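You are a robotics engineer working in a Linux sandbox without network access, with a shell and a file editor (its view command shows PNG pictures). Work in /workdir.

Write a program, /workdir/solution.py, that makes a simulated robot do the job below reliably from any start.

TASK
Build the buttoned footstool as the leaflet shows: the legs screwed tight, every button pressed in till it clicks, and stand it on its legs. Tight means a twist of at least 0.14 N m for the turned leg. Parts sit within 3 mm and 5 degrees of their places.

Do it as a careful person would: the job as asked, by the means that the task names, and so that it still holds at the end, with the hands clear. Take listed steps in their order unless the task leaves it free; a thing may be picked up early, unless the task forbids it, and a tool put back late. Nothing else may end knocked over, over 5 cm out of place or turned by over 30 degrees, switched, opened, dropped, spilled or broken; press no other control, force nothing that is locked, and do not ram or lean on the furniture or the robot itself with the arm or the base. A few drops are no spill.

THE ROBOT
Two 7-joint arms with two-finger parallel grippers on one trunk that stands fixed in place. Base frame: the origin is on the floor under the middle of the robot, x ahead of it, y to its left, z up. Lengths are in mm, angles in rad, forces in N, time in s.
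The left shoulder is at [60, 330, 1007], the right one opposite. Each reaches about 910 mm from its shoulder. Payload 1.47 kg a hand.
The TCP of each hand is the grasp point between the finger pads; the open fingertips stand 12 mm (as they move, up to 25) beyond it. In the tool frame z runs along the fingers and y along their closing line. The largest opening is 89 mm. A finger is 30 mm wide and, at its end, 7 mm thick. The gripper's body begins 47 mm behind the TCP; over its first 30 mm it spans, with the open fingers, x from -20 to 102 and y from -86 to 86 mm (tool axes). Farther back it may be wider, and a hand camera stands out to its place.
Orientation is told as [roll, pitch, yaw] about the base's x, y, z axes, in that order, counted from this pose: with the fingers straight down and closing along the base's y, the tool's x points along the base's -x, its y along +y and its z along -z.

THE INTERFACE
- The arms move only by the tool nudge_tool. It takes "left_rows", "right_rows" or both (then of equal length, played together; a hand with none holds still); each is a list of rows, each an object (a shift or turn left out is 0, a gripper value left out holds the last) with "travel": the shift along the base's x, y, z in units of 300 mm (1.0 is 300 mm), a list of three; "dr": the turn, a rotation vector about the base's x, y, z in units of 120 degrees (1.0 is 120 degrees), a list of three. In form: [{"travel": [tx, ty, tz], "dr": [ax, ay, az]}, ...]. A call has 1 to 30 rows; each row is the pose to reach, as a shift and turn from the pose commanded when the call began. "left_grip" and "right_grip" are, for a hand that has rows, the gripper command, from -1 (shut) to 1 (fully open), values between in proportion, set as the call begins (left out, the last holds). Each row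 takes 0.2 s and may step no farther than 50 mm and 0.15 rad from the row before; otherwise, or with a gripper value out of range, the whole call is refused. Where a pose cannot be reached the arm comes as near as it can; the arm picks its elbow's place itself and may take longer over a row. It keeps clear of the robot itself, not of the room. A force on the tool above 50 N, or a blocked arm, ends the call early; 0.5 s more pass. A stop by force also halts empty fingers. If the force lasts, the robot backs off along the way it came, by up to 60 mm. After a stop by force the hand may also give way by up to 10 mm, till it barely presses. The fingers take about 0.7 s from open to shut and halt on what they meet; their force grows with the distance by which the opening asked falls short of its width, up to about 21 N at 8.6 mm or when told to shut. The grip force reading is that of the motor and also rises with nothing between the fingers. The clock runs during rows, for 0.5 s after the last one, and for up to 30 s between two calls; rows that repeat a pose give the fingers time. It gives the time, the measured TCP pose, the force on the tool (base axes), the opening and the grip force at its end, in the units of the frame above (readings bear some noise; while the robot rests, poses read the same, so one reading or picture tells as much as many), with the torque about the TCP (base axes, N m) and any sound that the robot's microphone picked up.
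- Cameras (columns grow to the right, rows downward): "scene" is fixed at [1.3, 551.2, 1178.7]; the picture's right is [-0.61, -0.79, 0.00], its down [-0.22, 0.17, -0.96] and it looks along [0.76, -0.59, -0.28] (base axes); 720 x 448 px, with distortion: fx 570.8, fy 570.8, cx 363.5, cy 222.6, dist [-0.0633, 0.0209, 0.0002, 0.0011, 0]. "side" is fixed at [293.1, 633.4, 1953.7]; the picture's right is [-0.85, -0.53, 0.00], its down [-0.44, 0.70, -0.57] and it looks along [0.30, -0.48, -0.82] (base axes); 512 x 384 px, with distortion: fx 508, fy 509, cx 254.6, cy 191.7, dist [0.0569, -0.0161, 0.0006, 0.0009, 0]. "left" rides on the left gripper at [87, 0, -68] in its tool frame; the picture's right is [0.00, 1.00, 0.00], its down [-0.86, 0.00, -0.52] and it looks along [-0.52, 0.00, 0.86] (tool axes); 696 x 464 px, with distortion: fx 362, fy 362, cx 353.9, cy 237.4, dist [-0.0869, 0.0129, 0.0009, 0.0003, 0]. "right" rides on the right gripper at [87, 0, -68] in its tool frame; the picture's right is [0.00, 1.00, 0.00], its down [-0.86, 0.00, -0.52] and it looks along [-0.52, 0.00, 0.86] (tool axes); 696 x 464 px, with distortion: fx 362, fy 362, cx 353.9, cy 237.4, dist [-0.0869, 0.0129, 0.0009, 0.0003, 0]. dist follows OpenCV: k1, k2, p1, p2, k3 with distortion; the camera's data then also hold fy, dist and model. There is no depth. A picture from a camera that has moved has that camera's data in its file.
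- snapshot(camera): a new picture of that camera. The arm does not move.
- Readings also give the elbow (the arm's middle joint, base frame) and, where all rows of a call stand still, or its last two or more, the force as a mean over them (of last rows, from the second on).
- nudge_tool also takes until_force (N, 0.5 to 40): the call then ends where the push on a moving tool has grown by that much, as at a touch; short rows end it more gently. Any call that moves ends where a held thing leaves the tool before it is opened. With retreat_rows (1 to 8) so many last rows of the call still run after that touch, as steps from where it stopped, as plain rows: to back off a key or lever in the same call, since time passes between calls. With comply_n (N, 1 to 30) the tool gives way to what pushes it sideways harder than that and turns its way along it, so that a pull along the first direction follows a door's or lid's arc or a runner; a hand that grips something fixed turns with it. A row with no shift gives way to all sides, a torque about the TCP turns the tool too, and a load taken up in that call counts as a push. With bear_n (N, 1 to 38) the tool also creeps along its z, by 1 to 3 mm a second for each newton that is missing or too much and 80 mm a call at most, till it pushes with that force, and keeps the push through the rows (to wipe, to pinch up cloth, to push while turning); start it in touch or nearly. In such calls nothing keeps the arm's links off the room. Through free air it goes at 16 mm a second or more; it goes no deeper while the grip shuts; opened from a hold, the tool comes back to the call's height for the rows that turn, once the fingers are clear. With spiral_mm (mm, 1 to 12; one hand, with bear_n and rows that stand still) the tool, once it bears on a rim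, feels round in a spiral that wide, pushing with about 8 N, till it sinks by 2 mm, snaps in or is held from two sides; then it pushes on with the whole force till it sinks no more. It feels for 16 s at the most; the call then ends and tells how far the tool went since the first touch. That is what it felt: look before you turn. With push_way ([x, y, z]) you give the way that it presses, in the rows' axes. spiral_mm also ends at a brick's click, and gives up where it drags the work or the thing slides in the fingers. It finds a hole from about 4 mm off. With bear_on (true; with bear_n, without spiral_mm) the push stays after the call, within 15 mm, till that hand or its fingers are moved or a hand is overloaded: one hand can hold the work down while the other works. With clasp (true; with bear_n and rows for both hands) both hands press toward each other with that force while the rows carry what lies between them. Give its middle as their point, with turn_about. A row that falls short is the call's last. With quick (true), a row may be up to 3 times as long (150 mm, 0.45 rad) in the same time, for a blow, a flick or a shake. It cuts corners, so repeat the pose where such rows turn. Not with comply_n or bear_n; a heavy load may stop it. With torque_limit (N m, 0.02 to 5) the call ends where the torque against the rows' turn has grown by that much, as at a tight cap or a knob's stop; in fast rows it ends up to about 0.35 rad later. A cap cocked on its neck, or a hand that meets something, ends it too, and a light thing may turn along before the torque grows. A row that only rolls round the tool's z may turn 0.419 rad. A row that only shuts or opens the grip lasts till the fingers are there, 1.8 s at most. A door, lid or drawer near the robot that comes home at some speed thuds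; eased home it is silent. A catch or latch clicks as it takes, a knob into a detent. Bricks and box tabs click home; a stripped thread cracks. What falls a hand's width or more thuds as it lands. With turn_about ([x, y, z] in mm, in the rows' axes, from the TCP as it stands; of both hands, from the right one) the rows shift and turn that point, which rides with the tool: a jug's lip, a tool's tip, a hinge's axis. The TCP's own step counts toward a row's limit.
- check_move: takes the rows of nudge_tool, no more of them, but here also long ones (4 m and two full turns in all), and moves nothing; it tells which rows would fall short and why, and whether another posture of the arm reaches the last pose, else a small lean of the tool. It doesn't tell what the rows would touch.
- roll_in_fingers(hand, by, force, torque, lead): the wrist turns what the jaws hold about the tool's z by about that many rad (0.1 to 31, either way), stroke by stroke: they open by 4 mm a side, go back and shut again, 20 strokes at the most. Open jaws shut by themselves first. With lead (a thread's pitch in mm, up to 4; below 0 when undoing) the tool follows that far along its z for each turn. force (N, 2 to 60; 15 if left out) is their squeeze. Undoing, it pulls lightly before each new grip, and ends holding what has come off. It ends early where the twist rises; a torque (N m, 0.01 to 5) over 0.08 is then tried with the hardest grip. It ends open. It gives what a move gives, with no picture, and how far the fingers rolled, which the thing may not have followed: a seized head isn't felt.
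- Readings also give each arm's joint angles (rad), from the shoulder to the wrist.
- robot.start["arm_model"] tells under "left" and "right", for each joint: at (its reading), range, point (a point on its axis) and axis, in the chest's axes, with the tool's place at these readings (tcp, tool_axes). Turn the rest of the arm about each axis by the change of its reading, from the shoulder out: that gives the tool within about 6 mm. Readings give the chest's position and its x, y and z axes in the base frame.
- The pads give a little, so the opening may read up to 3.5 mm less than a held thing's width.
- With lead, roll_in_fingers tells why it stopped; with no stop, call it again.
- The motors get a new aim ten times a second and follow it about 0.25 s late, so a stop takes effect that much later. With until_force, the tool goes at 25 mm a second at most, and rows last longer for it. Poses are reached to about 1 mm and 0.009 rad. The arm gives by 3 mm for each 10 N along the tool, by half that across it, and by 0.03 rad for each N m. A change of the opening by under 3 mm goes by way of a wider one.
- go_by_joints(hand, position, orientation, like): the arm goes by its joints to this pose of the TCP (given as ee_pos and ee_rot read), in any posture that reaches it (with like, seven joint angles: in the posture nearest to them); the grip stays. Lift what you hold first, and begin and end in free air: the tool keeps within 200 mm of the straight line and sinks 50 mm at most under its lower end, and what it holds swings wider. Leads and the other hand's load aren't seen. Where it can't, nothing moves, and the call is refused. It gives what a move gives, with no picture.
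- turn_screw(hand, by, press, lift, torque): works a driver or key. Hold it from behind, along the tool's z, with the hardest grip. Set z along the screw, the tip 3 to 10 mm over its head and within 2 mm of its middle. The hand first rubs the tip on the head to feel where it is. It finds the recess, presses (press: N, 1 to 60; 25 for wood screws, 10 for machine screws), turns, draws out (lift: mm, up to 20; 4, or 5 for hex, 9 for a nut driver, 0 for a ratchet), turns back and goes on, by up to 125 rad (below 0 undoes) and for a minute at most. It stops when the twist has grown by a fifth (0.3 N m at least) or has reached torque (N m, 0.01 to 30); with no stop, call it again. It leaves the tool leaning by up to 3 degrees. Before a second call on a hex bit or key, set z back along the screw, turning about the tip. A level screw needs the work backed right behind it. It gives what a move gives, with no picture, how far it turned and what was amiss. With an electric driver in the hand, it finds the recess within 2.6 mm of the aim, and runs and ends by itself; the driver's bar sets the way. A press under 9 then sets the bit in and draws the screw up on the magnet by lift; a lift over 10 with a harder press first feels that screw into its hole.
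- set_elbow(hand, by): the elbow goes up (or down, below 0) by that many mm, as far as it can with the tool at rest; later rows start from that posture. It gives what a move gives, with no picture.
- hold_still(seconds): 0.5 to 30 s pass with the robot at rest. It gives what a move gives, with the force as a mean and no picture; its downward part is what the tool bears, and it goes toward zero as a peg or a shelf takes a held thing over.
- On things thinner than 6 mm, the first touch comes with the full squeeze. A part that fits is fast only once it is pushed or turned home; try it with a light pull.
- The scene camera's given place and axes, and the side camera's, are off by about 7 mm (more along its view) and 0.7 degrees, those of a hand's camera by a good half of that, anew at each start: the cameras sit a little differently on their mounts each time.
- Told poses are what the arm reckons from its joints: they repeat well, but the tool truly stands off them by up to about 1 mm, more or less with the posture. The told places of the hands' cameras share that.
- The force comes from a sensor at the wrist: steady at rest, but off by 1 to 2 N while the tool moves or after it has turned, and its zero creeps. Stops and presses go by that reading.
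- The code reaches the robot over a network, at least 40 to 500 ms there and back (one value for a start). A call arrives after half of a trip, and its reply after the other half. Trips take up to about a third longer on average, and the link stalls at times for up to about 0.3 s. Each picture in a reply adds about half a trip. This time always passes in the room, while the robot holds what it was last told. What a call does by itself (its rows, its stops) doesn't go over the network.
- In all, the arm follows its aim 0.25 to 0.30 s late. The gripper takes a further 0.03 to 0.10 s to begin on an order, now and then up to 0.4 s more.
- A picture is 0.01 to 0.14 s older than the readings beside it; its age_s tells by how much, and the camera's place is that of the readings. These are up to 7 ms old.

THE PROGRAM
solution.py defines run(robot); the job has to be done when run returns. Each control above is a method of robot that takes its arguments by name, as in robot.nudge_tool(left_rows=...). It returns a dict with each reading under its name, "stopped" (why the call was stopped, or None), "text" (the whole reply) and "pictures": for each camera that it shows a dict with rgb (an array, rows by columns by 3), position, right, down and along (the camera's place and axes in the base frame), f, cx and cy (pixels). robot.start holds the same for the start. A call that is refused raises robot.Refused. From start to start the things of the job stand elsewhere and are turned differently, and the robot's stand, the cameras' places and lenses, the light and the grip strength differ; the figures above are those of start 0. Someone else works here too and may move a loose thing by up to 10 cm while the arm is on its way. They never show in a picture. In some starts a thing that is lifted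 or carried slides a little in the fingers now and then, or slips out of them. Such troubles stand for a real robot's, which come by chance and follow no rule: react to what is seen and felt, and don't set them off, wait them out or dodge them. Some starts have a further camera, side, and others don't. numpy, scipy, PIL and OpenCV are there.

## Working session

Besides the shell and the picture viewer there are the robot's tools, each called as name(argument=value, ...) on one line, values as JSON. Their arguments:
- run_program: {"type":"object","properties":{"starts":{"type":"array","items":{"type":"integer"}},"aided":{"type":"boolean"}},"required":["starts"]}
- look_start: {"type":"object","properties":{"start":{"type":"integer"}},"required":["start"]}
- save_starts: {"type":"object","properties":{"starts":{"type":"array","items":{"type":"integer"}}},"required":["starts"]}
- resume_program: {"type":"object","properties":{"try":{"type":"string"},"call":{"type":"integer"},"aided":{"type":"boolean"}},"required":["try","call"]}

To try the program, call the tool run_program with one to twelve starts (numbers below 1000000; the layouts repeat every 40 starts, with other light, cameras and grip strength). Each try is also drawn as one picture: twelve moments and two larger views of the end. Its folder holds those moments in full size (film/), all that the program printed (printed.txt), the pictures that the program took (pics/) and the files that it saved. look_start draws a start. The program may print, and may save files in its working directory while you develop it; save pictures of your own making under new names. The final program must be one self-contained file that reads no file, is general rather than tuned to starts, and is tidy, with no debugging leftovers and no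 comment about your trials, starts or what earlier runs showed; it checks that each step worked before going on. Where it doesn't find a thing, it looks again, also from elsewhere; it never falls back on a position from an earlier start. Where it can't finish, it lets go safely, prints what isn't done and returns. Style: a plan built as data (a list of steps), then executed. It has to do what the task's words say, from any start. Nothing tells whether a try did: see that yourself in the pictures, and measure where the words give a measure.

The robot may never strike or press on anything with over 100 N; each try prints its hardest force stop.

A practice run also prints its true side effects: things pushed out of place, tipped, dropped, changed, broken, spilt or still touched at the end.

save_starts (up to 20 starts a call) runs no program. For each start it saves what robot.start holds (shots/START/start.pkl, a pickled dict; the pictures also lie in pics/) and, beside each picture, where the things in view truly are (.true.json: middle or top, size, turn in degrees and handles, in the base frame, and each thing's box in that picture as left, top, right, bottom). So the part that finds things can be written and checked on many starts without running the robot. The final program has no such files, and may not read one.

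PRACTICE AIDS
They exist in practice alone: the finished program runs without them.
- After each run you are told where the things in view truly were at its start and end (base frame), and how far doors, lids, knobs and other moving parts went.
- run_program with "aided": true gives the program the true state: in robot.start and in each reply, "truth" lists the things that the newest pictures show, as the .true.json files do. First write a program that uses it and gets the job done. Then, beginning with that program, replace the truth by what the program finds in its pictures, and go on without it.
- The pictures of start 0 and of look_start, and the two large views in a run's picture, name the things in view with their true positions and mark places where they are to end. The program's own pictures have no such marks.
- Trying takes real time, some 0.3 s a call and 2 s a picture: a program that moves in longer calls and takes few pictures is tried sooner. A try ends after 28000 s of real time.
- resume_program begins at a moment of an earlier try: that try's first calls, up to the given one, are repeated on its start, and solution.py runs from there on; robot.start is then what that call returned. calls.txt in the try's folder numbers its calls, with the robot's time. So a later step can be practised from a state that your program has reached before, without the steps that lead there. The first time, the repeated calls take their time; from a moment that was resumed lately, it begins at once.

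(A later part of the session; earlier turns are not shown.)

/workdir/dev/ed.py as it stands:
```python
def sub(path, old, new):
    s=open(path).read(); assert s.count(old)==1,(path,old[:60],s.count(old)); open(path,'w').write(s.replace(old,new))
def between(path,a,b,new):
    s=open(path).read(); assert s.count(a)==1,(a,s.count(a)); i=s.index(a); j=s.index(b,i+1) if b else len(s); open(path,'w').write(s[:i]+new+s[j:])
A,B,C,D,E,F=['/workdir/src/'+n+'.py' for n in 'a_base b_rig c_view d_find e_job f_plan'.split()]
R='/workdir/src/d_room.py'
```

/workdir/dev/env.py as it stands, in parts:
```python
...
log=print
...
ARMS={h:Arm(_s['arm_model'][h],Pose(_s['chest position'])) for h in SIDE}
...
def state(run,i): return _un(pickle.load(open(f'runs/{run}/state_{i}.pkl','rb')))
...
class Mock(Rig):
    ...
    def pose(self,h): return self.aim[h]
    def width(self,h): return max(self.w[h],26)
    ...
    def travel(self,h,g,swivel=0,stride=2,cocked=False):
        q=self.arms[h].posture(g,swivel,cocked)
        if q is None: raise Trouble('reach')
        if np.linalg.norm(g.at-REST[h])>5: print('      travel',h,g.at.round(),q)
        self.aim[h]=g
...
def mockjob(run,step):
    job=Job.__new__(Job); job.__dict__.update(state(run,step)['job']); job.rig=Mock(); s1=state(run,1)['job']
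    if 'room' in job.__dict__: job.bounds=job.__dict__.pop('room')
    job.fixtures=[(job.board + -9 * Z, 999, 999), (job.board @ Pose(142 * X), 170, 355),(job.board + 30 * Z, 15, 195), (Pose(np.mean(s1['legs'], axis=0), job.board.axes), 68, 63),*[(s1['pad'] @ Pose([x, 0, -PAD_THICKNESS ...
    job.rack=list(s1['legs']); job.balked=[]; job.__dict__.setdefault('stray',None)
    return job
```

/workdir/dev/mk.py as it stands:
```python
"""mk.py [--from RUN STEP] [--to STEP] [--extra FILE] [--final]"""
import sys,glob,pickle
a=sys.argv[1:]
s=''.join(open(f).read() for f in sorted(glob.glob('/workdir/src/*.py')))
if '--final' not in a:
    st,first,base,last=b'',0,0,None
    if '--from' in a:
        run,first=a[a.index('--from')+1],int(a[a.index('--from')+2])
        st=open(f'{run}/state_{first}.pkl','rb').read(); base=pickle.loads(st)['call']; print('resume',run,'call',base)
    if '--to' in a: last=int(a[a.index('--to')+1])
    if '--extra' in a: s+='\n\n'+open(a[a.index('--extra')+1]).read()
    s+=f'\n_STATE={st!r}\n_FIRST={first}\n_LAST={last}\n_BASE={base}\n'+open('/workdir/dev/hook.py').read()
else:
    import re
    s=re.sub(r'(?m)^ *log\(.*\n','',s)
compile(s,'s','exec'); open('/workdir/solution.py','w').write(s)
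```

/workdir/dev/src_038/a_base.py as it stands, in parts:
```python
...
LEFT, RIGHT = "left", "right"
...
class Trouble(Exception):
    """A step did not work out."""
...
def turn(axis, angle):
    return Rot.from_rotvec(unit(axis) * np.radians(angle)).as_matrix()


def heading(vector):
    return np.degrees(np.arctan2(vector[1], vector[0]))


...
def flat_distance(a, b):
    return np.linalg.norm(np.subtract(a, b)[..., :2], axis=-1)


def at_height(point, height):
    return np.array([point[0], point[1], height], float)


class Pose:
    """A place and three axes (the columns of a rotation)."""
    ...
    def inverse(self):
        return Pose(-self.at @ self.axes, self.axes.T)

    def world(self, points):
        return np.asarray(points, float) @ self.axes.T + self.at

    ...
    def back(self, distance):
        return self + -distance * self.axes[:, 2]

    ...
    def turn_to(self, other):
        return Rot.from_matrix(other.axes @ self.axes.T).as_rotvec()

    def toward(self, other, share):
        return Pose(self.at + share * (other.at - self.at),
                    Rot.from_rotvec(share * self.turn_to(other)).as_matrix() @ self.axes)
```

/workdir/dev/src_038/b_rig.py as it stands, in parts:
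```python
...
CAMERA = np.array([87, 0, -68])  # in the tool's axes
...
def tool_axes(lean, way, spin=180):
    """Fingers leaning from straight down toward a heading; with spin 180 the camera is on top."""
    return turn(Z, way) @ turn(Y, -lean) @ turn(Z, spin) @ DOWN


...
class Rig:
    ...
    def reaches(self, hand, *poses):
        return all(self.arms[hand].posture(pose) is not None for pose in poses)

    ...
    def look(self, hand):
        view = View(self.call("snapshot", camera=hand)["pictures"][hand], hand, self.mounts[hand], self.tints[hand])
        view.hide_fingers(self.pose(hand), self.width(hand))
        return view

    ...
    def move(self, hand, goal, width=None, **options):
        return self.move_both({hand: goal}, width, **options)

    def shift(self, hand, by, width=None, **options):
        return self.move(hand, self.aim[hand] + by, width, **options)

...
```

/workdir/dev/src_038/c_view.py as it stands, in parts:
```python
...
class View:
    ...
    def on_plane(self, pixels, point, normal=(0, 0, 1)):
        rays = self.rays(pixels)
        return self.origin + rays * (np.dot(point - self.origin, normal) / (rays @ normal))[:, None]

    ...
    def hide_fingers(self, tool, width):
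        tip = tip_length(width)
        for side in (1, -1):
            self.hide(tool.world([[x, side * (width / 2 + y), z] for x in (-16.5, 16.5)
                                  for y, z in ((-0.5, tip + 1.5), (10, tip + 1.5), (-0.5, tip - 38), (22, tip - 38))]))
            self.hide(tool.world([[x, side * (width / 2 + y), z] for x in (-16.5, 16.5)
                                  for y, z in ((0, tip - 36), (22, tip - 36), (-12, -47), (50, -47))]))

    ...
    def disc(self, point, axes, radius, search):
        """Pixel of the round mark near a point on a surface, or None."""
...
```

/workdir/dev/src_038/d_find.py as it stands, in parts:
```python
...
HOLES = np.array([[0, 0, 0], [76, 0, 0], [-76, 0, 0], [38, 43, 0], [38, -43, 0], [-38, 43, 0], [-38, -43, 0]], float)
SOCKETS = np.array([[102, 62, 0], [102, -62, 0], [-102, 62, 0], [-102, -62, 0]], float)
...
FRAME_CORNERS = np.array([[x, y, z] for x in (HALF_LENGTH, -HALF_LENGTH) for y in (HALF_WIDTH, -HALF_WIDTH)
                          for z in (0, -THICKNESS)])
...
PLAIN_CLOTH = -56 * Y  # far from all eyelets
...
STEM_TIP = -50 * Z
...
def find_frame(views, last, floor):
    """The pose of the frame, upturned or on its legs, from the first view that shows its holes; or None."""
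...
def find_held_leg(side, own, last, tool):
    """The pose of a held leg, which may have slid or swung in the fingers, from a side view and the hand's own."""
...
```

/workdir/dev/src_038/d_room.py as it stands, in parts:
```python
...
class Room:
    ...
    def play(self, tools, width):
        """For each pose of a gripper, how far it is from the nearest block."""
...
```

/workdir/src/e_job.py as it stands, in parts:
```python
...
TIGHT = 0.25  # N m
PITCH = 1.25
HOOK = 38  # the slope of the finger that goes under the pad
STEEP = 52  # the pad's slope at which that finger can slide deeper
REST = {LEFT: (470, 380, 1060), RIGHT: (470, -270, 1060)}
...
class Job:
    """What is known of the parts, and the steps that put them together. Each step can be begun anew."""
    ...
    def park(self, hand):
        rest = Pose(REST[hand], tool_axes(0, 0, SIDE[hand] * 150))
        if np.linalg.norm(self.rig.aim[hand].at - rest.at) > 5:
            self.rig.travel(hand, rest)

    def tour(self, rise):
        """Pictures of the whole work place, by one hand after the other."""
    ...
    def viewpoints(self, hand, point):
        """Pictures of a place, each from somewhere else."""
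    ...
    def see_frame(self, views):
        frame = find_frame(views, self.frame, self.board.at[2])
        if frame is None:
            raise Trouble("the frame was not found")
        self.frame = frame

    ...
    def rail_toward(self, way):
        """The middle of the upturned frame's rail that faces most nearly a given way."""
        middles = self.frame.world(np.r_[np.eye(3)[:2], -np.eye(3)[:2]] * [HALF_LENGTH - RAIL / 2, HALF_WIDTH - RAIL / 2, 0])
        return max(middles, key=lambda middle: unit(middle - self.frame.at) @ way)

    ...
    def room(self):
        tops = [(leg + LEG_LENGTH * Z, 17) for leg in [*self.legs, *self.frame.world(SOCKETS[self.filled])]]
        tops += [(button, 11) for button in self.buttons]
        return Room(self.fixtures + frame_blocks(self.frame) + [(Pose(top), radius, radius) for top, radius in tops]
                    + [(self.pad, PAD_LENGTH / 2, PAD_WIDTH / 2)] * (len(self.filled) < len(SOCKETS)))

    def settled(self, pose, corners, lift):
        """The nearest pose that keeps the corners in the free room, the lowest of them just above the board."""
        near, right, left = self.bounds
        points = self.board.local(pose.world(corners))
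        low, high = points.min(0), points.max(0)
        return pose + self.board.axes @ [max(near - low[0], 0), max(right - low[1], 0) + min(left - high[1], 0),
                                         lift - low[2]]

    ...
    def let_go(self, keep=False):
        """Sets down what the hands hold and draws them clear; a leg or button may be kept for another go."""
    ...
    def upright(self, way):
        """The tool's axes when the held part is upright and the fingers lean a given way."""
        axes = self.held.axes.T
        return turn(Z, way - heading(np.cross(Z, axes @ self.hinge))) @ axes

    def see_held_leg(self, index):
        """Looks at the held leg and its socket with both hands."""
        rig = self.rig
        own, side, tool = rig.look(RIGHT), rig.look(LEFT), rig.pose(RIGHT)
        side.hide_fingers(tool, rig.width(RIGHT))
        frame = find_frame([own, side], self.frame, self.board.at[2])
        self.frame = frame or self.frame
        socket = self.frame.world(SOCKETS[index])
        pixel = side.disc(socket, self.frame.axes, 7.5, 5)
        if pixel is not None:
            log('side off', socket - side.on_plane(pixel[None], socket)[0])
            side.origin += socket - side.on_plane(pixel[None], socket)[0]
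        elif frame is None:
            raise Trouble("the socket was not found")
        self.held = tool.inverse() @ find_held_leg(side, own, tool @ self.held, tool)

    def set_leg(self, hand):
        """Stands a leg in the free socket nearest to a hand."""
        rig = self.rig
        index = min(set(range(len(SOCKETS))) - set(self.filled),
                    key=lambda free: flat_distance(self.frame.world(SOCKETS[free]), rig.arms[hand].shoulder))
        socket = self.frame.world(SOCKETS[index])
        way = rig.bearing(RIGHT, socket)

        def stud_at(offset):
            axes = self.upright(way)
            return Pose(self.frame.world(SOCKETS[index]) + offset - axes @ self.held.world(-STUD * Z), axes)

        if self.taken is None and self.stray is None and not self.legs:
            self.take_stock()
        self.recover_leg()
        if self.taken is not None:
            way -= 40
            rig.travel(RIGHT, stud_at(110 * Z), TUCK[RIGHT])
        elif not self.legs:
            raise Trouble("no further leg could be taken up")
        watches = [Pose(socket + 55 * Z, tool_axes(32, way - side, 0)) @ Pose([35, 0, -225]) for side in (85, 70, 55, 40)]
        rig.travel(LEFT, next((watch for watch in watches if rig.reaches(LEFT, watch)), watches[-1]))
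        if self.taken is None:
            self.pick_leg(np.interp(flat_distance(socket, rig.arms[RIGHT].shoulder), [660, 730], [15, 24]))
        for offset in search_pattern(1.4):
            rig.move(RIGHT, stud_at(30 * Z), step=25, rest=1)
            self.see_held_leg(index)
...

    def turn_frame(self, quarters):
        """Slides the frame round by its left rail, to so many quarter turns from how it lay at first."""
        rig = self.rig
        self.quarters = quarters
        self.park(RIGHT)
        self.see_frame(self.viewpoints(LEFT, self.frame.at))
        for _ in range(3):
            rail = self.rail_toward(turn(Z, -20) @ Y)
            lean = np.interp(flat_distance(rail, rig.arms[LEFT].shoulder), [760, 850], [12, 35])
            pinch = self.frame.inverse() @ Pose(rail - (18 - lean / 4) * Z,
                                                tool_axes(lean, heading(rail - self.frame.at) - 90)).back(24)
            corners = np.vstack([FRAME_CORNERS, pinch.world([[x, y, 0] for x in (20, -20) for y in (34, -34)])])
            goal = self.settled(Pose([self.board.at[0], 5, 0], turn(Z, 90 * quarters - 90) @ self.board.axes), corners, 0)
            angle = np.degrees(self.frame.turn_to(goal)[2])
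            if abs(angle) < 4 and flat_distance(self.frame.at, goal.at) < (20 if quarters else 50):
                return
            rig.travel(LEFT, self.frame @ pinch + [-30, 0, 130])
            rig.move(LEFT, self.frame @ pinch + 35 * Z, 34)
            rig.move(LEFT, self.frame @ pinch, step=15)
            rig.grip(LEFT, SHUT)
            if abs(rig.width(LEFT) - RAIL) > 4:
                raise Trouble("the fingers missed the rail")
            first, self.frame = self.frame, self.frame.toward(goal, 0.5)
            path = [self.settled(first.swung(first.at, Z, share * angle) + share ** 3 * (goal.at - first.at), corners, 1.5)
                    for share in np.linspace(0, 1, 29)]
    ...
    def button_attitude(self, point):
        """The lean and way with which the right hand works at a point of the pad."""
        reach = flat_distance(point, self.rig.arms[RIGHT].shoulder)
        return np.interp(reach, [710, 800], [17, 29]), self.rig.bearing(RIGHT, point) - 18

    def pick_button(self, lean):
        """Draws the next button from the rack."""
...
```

View /workdir/my/a.png

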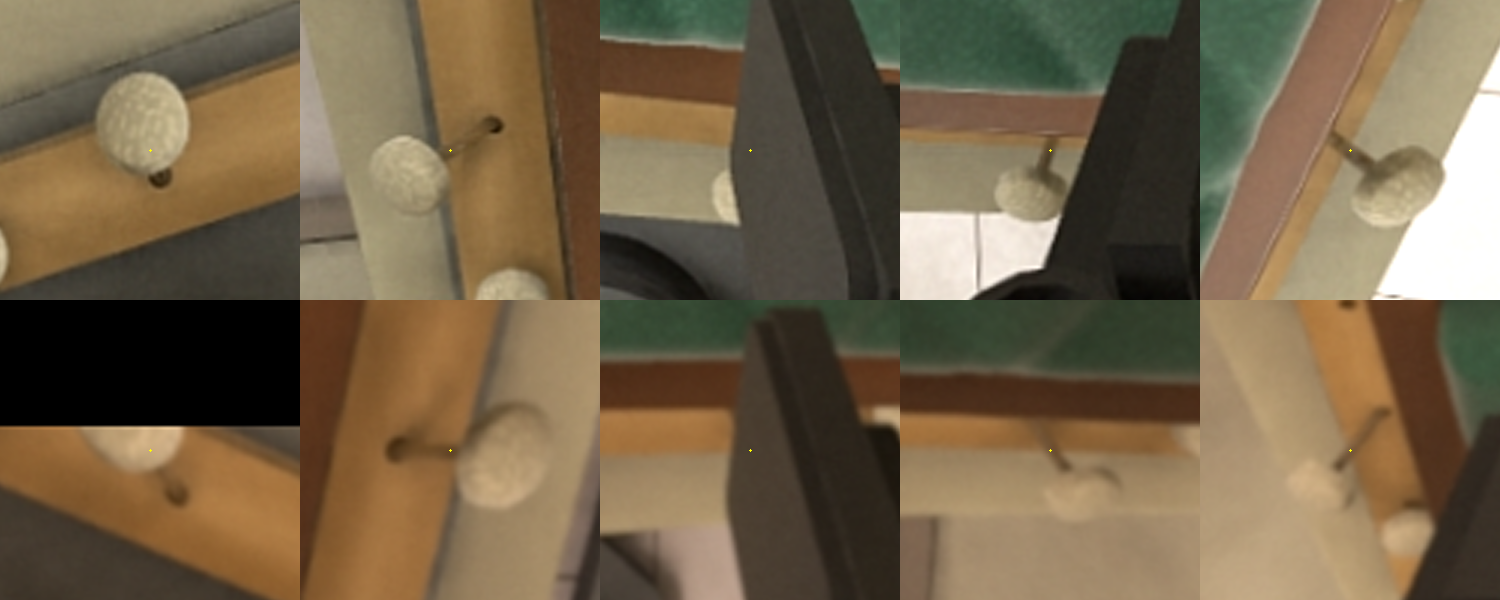

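```bash
cd /workdir && python3 - <<'EOF'
import sys; sys.path.insert(0,'dev')
from ed import *
between(E,"    def see_held_leg(self, index):","    def set_leg(self, hand):",'''    def see_held_leg(self, index):
        """Looks at the held leg and its socket with both hands."""
        rig = self.rig
        own, side, tool = rig.look(RIGHT), rig.look(LEFT), rig.pose(RIGHT)
        side.hide_fingers(tool, rig.width(RIGHT))
        frames = [find_frame([view], self.frame, self.board.at[2]) for view in (own, side)]
        self.frame = frames[0] or frames[1] or self.frame
        socket = (frames[1] or self.frame).world(SOCKETS[index])
        pixel = side.disc(socket, self.frame.axes, 7.5, 6)
        if pixel is not None:
            socket = side.on_plane(pixel[None], socket)[0]
        elif not any(frames):
            raise Trouble("the socket was not found")
        log('side off', self.frame.world(SOCKETS[index]) - socket, pixel)
        side.origin += self.frame.world(SOCKETS[index]) - socket
        self.held = tool.inverse() @ find_held_leg(side, own, tool @ self.held, tool)

''')
sub(E,"""            way -= 40
""","""            way -= 40
            self.park(LEFT)
""")
between(E,"        self.see_frame(self.viewpoints(LEFT, self.frame.at))\n        for _ in range(3):\n            rail","            rig.travel(LEFT, self.frame @ pinch + [-30",'''        self.see_frame(self.viewpoints(LEFT, self.frame.at))
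        goal = self.settled(Pose([self.board.at[0], 5, 0], turn(Z, 90 * quarters - 90) @ self.board.axes),
                            FRAME_CORNERS + FINGER_ROOM * np.sign(FRAME_CORNERS) * (X + Y), 0)
        for _ in range(3):
            angle = np.degrees(self.frame.turn_to(goal)[2])
            if abs(angle) < 4 and flat_distance(self.frame.at, goal.at) < (20 if quarters else 50):
                return
            pinch = self.rail_pinch()
            corners = np.vstack([FRAME_CORNERS, pinch.world([[x, y, 0] for x in (20, -20) for y in (34, -34)])])
''')
sub(E,'''    def turn_frame(self, quarters):
''','''    def rail_pinch(self):
        """The left hand's pose, in the frame's axes, on the left rail; or on another, if the fingers have no room there."""
        rig = self.rig
        for way in (70, 160, 250):
            rail = self.rail_toward(turn(Z, way) @ X)
            lean = np.interp(flat_distance(rail, rig.arms[LEFT].shoulder), [760, 850], [12, 35])
            along = heading(rail - self.frame.at) + (-90 if way == 70 else 90)
            tool = Pose(rail - (18 - lean / 4) * Z, tool_axes(lean, along)).back(24)
            if self.room().play([tool], 34)[0] > 0:
                return self.frame.inverse() @ tool
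        raise Trouble("there is no room to take the frame")

    def turn_frame(self, quarters):
''')
sub(E,"PITCH = 1.25\n","PITCH = 1.25\nFINGER_ROOM = 25  # beside a rail\n")
EOF
cat > dev/t43.py <<'EOF'
exec(open('/workdir/dev/env.py').read())
import os
for r in sorted(glob.glob('runs/039_*')):
  r=os.path.basename(r); out=[]
  for step in (3,6,7):
    job=mockjob(r,step); job.pad=state(r,1)['job']['pad']
    if step>3:
        job.frame=job.settled(Pose([job.board.at[0], 5, 0], turn(Z, 90 * (step-5) - 90) @ job.board.axes),FRAME_CORNERS + FINGER_ROOM * np.sign(FRAME_CORNERS) * (X + Y), 0)
    pl=[]
    for way in (70,160,250):
        rail = job.rail_toward(turn(Z, way) @ X)
        lean = np.interp(flat_distance(rail, ARMS[LEFT].shoulder), [760, 850], [12, 35])
        along = heading(rail - job.frame.at) + (-90 if way == 70 else 90)
        tool = Pose(rail - (18 - lean / 4) * Z, tool_axes(lean, along)).back(24)
        pl.append((round(job.room().play([tool],34)[0],1),int(job.rig.reaches(LEFT,tool,tool+[-30,0,130]))))
    out.append((job.frame.at[:2].round(),[(float(a),b) for a,b in pl]))
  print(r,*out)
EOF
python3 dev/t43.py; grep -B3 "held thing left" runs/0[23]*/log.txt | grep -v TROUBLE | grep "nudge\|go_by\|held thing" | cut -c1-110 | tail -50; cat dev/x5.py
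```

```text
039_start47 (array([737.,  17.]), [(5.1, 1), (0.4, 1), (-13.9, 1)]) (array([764.,  -1.]), [(5.1, 1), (-6.1, 1), (-6.2, 1)]) (array([724.,   5.]), [(-6.0, 1), (5.1, 1), (-2.5, 1)])
039_start50 (array([742.,  -9.]), [(5.1, 1), (0.6, 1), (-14.1, 1)]) (array([771.,  -5.]), [(5.1, 1), (-6.1, 1), (-6.5, 1)]) (array([731.,  -3.]), [(-5.9, 1), (5.1, 1), (0.0, 1)])
039_start81 (array([742.,   9.]), [(5.1, 1), (0.1, 1), (-14.0, 1)]) (array([770.,   5.]), [(5.1, 1), (-6.0, 1), (-6.0, 1)]) (array([730.,   5.]), [(-6.0, 1), (5.1, 1), (0.1, 1)])
039_start83 (array([736., -19.]), [(5.1, 1), (-0.1, 1), (-12.9, 0)]) (array([765.,   7.]), [(5.1, 1), (-6.1, 1), (-6.1, 1)]) (array([725., -13.]), [(-6.0, 1), (5.1, 1), (2.4, 0)])
039_start92 (array([729.,  35.]), [(5.1, 1), (0.4, 1), (-14.0, 1)]) (array([757.,   0.]), [(5.1, 1), (-6.1, 1), (-6.1, 1)]) (array([717.,  24.]), [(-6.1, 1), (5.1, 1), (-6.0, 1)])
039_start93 (array([745.,  10.]), [(5.1, 1), (0.2, 1), (-14.0, 1)]) (array([772.,   2.]), [(5.1, 1), (-6.0, 1), (-6.1, 1)]) (array([732.,   3.]), [(-6.2, 1), (5.1, 1), (0.6, 1)])
039_start94 (array([735.,  -2.]), [(5.1, 1), (0.3, 1), (-14.0, 1)]) (array([763.,   4.]), [(5.1, 1), (-6.0, 1), (-6.0, 1)]) (array([723.,   4.]), [(-6.0, 1), (5.1, 1), (-1.6, 1)])
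039_start95 (array([747., -32.]), [(5.1, 1), (0.7, 1), (-13.8, 0)]) (array([776.,  -6.]), [(5.1, 1), (-6.1, 1), (-7.8, 1)]) (array([734., -27.]), [(-5.9, 1), (5.1, 1), (4.4, 1)])
039_start96 (array([750.,   9.]), [(5.1, 1), (0.3, 1), (-14.1, 1)]) (array([777.,   1.]), [(5.1, 1), (-6.0, 1), (-8.1, 1)]) (array([737.,   2.]), [(-6.2, 1), (5.1, 1), (1.8, 1)])
039_start97 (array([738., -22.]), [(5.1, 1), (0.6, 1), (-13.8, 1)]) (array([765.,  -3.]), [(5.1, 1), (-6.1, 1), (-6.3, 1)]) (array([725., -15.]), [(-5.9, 1), (5.1, 1), (0.8, 1)])
039_start98 (array([751., -15.]), [(5.1, 1), (0.1, 1), (-13.7, 0)]) (array([779.,   4.]), [(5.1, 1), (-6.0, 1), (-8.6, 1)]) (array([739.,  -9.]), [(-6.1, 1), (5.1, 1), (4.3, 0)])
039_start99 (array([731.,  -7.]), [(5.1, 1), (-0.3, 1), (-13.9, 0)]) (array([758.,  11.]), [(5.1, 1), (-6.1, 1), (-6.2, 1)]) (array([718.,  -1.]), [(-6.1, 1), (5.1, 1), (-0.6, 1)])
runs/020_start13/log.txt-137 nudge R t 283.3 [742.6, -274.1, 866.8] F [-0.2, 0.4, 0.0] T [-0.03, -0.03, 0.0] w
runs/020_start13/log.txt-138 nudge R t 285.2 [742.5, -274.4, 929.1] F [-0.5, -0.2, -1.4] T [0.03, -0.1, 0.01] 
runs/020_start13/log.txt-139 nudge R t 287.3 [717.1, -134.8, 931.7] F [1.5, -1.7, 0.7] T [0.16, 0.24, 0.04] w 
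runs/020_start13/log.txt:      ! stopped in row 8 (right hand): the held thing left the tool; the commanded po
runs/020_start19/log.txt-426 nudge L t 788.1 [659.9, 207.5, 1087.4] F [-0.1, -0.2, -1.0] T [-0.01, -0.12, 0.02
runs/020_start19/log.txt:      ! stopped in row 11 (left hand): the held thing left the tool; the commanded po
runs/020_start2/log.txt-137 nudge R t 284.2 [730.7, -300.5, 868.0] F [0.0, 0.0, 0.0] T [0.05, -0.01, 0.01] w 2
runs/020_start2/log.txt-138 nudge R t 286.1 [730.5, -300.1, 930.8] F [0.0, -0.1, -0.8] T [0.02, -0.02, 0.0] w 
runs/020_start2/log.txt-139 nudge R t 289.0 [679.0, -55.3, 933.9] F [-0.2, 1.8, -0.9] T [-0.17, -0.02, -0.06] 
runs/020_start2/log.txt:      ! stopped in row 12 (right hand): the held thing left the tool; the commanded po
runs/024_start41/log.txt-247 nudge R t 488.4 [704.7, -46.4, 815.9] F [0.0, -0.2, 0.2] T [-0.02, -0.02, -0.01] 
runs/024_start41/log.txt-248 nudge R t 489.9 [704.6, -46.1, 840.8] F [-0.1, 0.1, -0.7] T [-0.01, -0.01, -0.03]
runs/024_start41/log.txt-249 nudge R t 491.9 [708.9, -82.1, 964.5] F [-0.4, -0.5, 1.1] T [-0.05, -0.05, -0.06]
runs/024_start41/log.txt:      ! stopped in row 6 (right hand): the held thing left the tool; the commanded po
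runs/027_start50/log.txt-35 nudge R t 55.5 [735.0, -218.6, 867.8] F [-3.0, 0.9, -1.4] T [-0.19, -0.52, -0.04] 
runs/027_start50/log.txt-36 nudge R t 57.2 [734.8, -218.4, 931.3] F [-3.1, 0.9, -1.3] T [-0.14, -0.5, -0.03] w
runs/027_start50/log.txt-37 nudge R t 58.0 [734.8, -218.4, 930.8] F [-3.7, 1.4, -1.5] T [-0.17, -0.6, -0.03] w
runs/027_start50/log.txt:      ! stopped in row 1 (right hand): the held thing left the tool; the commanded po
runs/036_start82/log.txt-104 nudge R t 215.5 [645.0, -226.1, 869.7] F [0.0, -0.3, 0.4] T [0.04, 0.0, 0.01] w 2
runs/036_start82/log.txt-105 nudge R t 217.5 [644.8, -226.2, 932.6] F [-0.4, -0.6, 0.3] T [0.08, -0.04, 0.0] w
runs/036_start82/log.txt-106 nudge R t 218.4 [645.0, -225.7, 932.9] F [-0.1, -0.7, -0.2] T [0.09, -0.02, 0.03]
runs/036_start82/log.txt:      ! stopped in row 1 (right hand): the held thing left the tool; the commanded po
runs/039_start97/log.txt-412 nudge R t 787.2 [568.6, -72.1, 828.6] F [0.0, 0.0, 0.1] T [0.01, 0.0, 0.0] w 37.9
runs/039_start97/log.txt-413 nudge R t 788.9 [568.6, -72.1, 828.9] F [0.4, -0.2, 0.2] T [0.07, 0.04, 0.02] w 2
runs/039_start97/log.txt-414 nudge R t 791.2 [570.8, -71.5, 948.1] F [-0.4, -0.7, 3.6] T [0.12, 0.03, 0.09] w 
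runs/039_start97/log.txt:      ! stopped in row 10 (right hand): the held thing left the tool; the commanded p
runs/039_start98/log.txt-173 nudge R t 364.1 [751.7, -299.6, 867.8] F [-0.3, 0.9, 0.7] T [-0.06, -0.01, -0.04]
runs/039_start98/log.txt-174 nudge R t 366.1 [751.5, -299.5, 931.0] F [-0.1, 0.6, 0.1] T [-0.08, 0.01, -0.05] 
runs/039_start98/log.txt-175 nudge R t 367.0 [751.4, -299.0, 930.6] F [-0.3, 0.7, 1.0] T [-0.05, 0.01, -0.03] 
runs/039_start98/log.txt:      ! stopped in row 1 (right hand): the held thing left the tool; the commanded po
_pick = Job.pick_leg
def _pick2(job, lean):
    _pick(job, lean); rig = job.rig
    rng = np.random.default_rng(int(job.frame.at[0] * 100) + len(job.filled))
    hand = LEFT if len(job.filled) == 2 else RIGHT
    index = min(set(range(4)) - set(job.filled), key=lambda f: flat_distance(job.frame.world(SOCKETS[f]), rig.arms[hand].shoulder))
    first = rig.aim[RIGHT]; last = Pose(at_height(job.frame.world(SOCKETS[index]), first.at[2]), first.axes)
    s = rng.uniform(0.0, 0.8)
    rig.move(RIGHT, first.toward(last, s), step=25)
    rig.move(RIGHT, first.toward(last, s + 0.2), 40, step=rng.uniform(8, 25))
    raise Trouble("forced drop")
Job.pick_leg = _pick2
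```

```bash
cd /workdir && python3 - <<'EOF'
import sys; sys.path.insert(0,'dev')
from ed import *
between(E,"    def rail_pinch(self):","    def turn_frame(self, quarters):",'''    def rail_pinch(self):
        """The left hand's pose on the left rail, in the frame's axes; on the near rail, if it has no room there."""
        for way, veer in ((70, -90), (160, 90)):
            rail = self.rail_toward(turn(Z, way) @ X)
            lean = np.interp(flat_distance(rail, self.rig.arms[LEFT].shoulder), [760, 850], [12, 35])
            tool = Pose(rail - (18 - lean / 4) * Z, tool_axes(lean, heading(rail - self.frame.at) + veer)).back(24)
            if self.room().play([tool], 34)[0] > -1:
                return self.frame.inverse() @ tool
        raise Trouble("there is no room to take the frame")

''')
EOF
cat > dev/x10.py <<'EOF'
def _set(job, index):
    rig = job.rig
    eyelet = job.pad.world(HOLES[index])
    lean, way = job.button_attitude(eyelet)
    job.park(LEFT)
    follow = rig.follow; got = []
    def spy(paths, *a, **k):
        if job.taken is not None: got.extend(paths[RIGHT]); return False
        return follow(paths, *a, **k)
    rig.follow = spy
    try: job.pick_button(lean)
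    except Trouble:
        job.buttons.pop(); rig.follow = follow; job.let_go(); return
    rig.follow = follow
    axes = job.upright(way); sight = axes @ (job.held.world(STEM_TIP) - CAMERA)
    last = Pose(job.pad.world(PLAIN_CLOTH) + sight * 80 / sight[2] - axes @ job.held.world(STEM_TIP), axes)
    end = Pose(eyelet + 18 * Z - axes @ job.held.world(STEM_TIP), axes)
    n = int(np.ceil(max(np.linalg.norm(last.at - got[-1].at) / 30, np.linalg.norm(got[-1].turn_to(last)) / 0.13)))
    path = got + [got[-1].toward(last, (i + 1) / n) for i in range(n)] + [last] + [last.toward(end, (i + 1) / 6) for i in range(6)] + [end] * 2
    rng = np.random.default_rng(int(job.frame.at[0] * 100) + index)
    k = int(rng.integers(4, len(path) - 2))
    rig.follow({RIGHT: path[:k]})
    job.taken = None
    try: rig.follow({RIGHT: path[k:k + 2]}, {RIGHT: 30})
    except Trouble: pass
    rig.move(RIGHT, Pose(at_height(rig.aim[RIGHT].at, 1010), rig.aim[RIGHT].axes), 38, rest=5)
    log('dropped at', k, path[k].at - job.board.at)
    rig.look(RIGHT)
    if index in (1, 4):
        job.tour(95)
        log('stock')
        for y, spin in ((-170, -20), (-60, 0), (50, 0), (160, 0)):
            rig.travel(RIGHT, Pose(job.board.world([-30, y, 135]), tool_axes(8, 0, spin)))
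            rig.look(RIGHT)
        rig.shift(RIGHT, 120 * Z)
        log('near')
PLAN = [(n, _set if s is Job.set_button else s, a) for n, s, a in PLAN if s not in (Job.press_button, Job.inspect)]
EOF
python3 dev/mk.py --extra dev/x10.py
```

```text
(no output)
```

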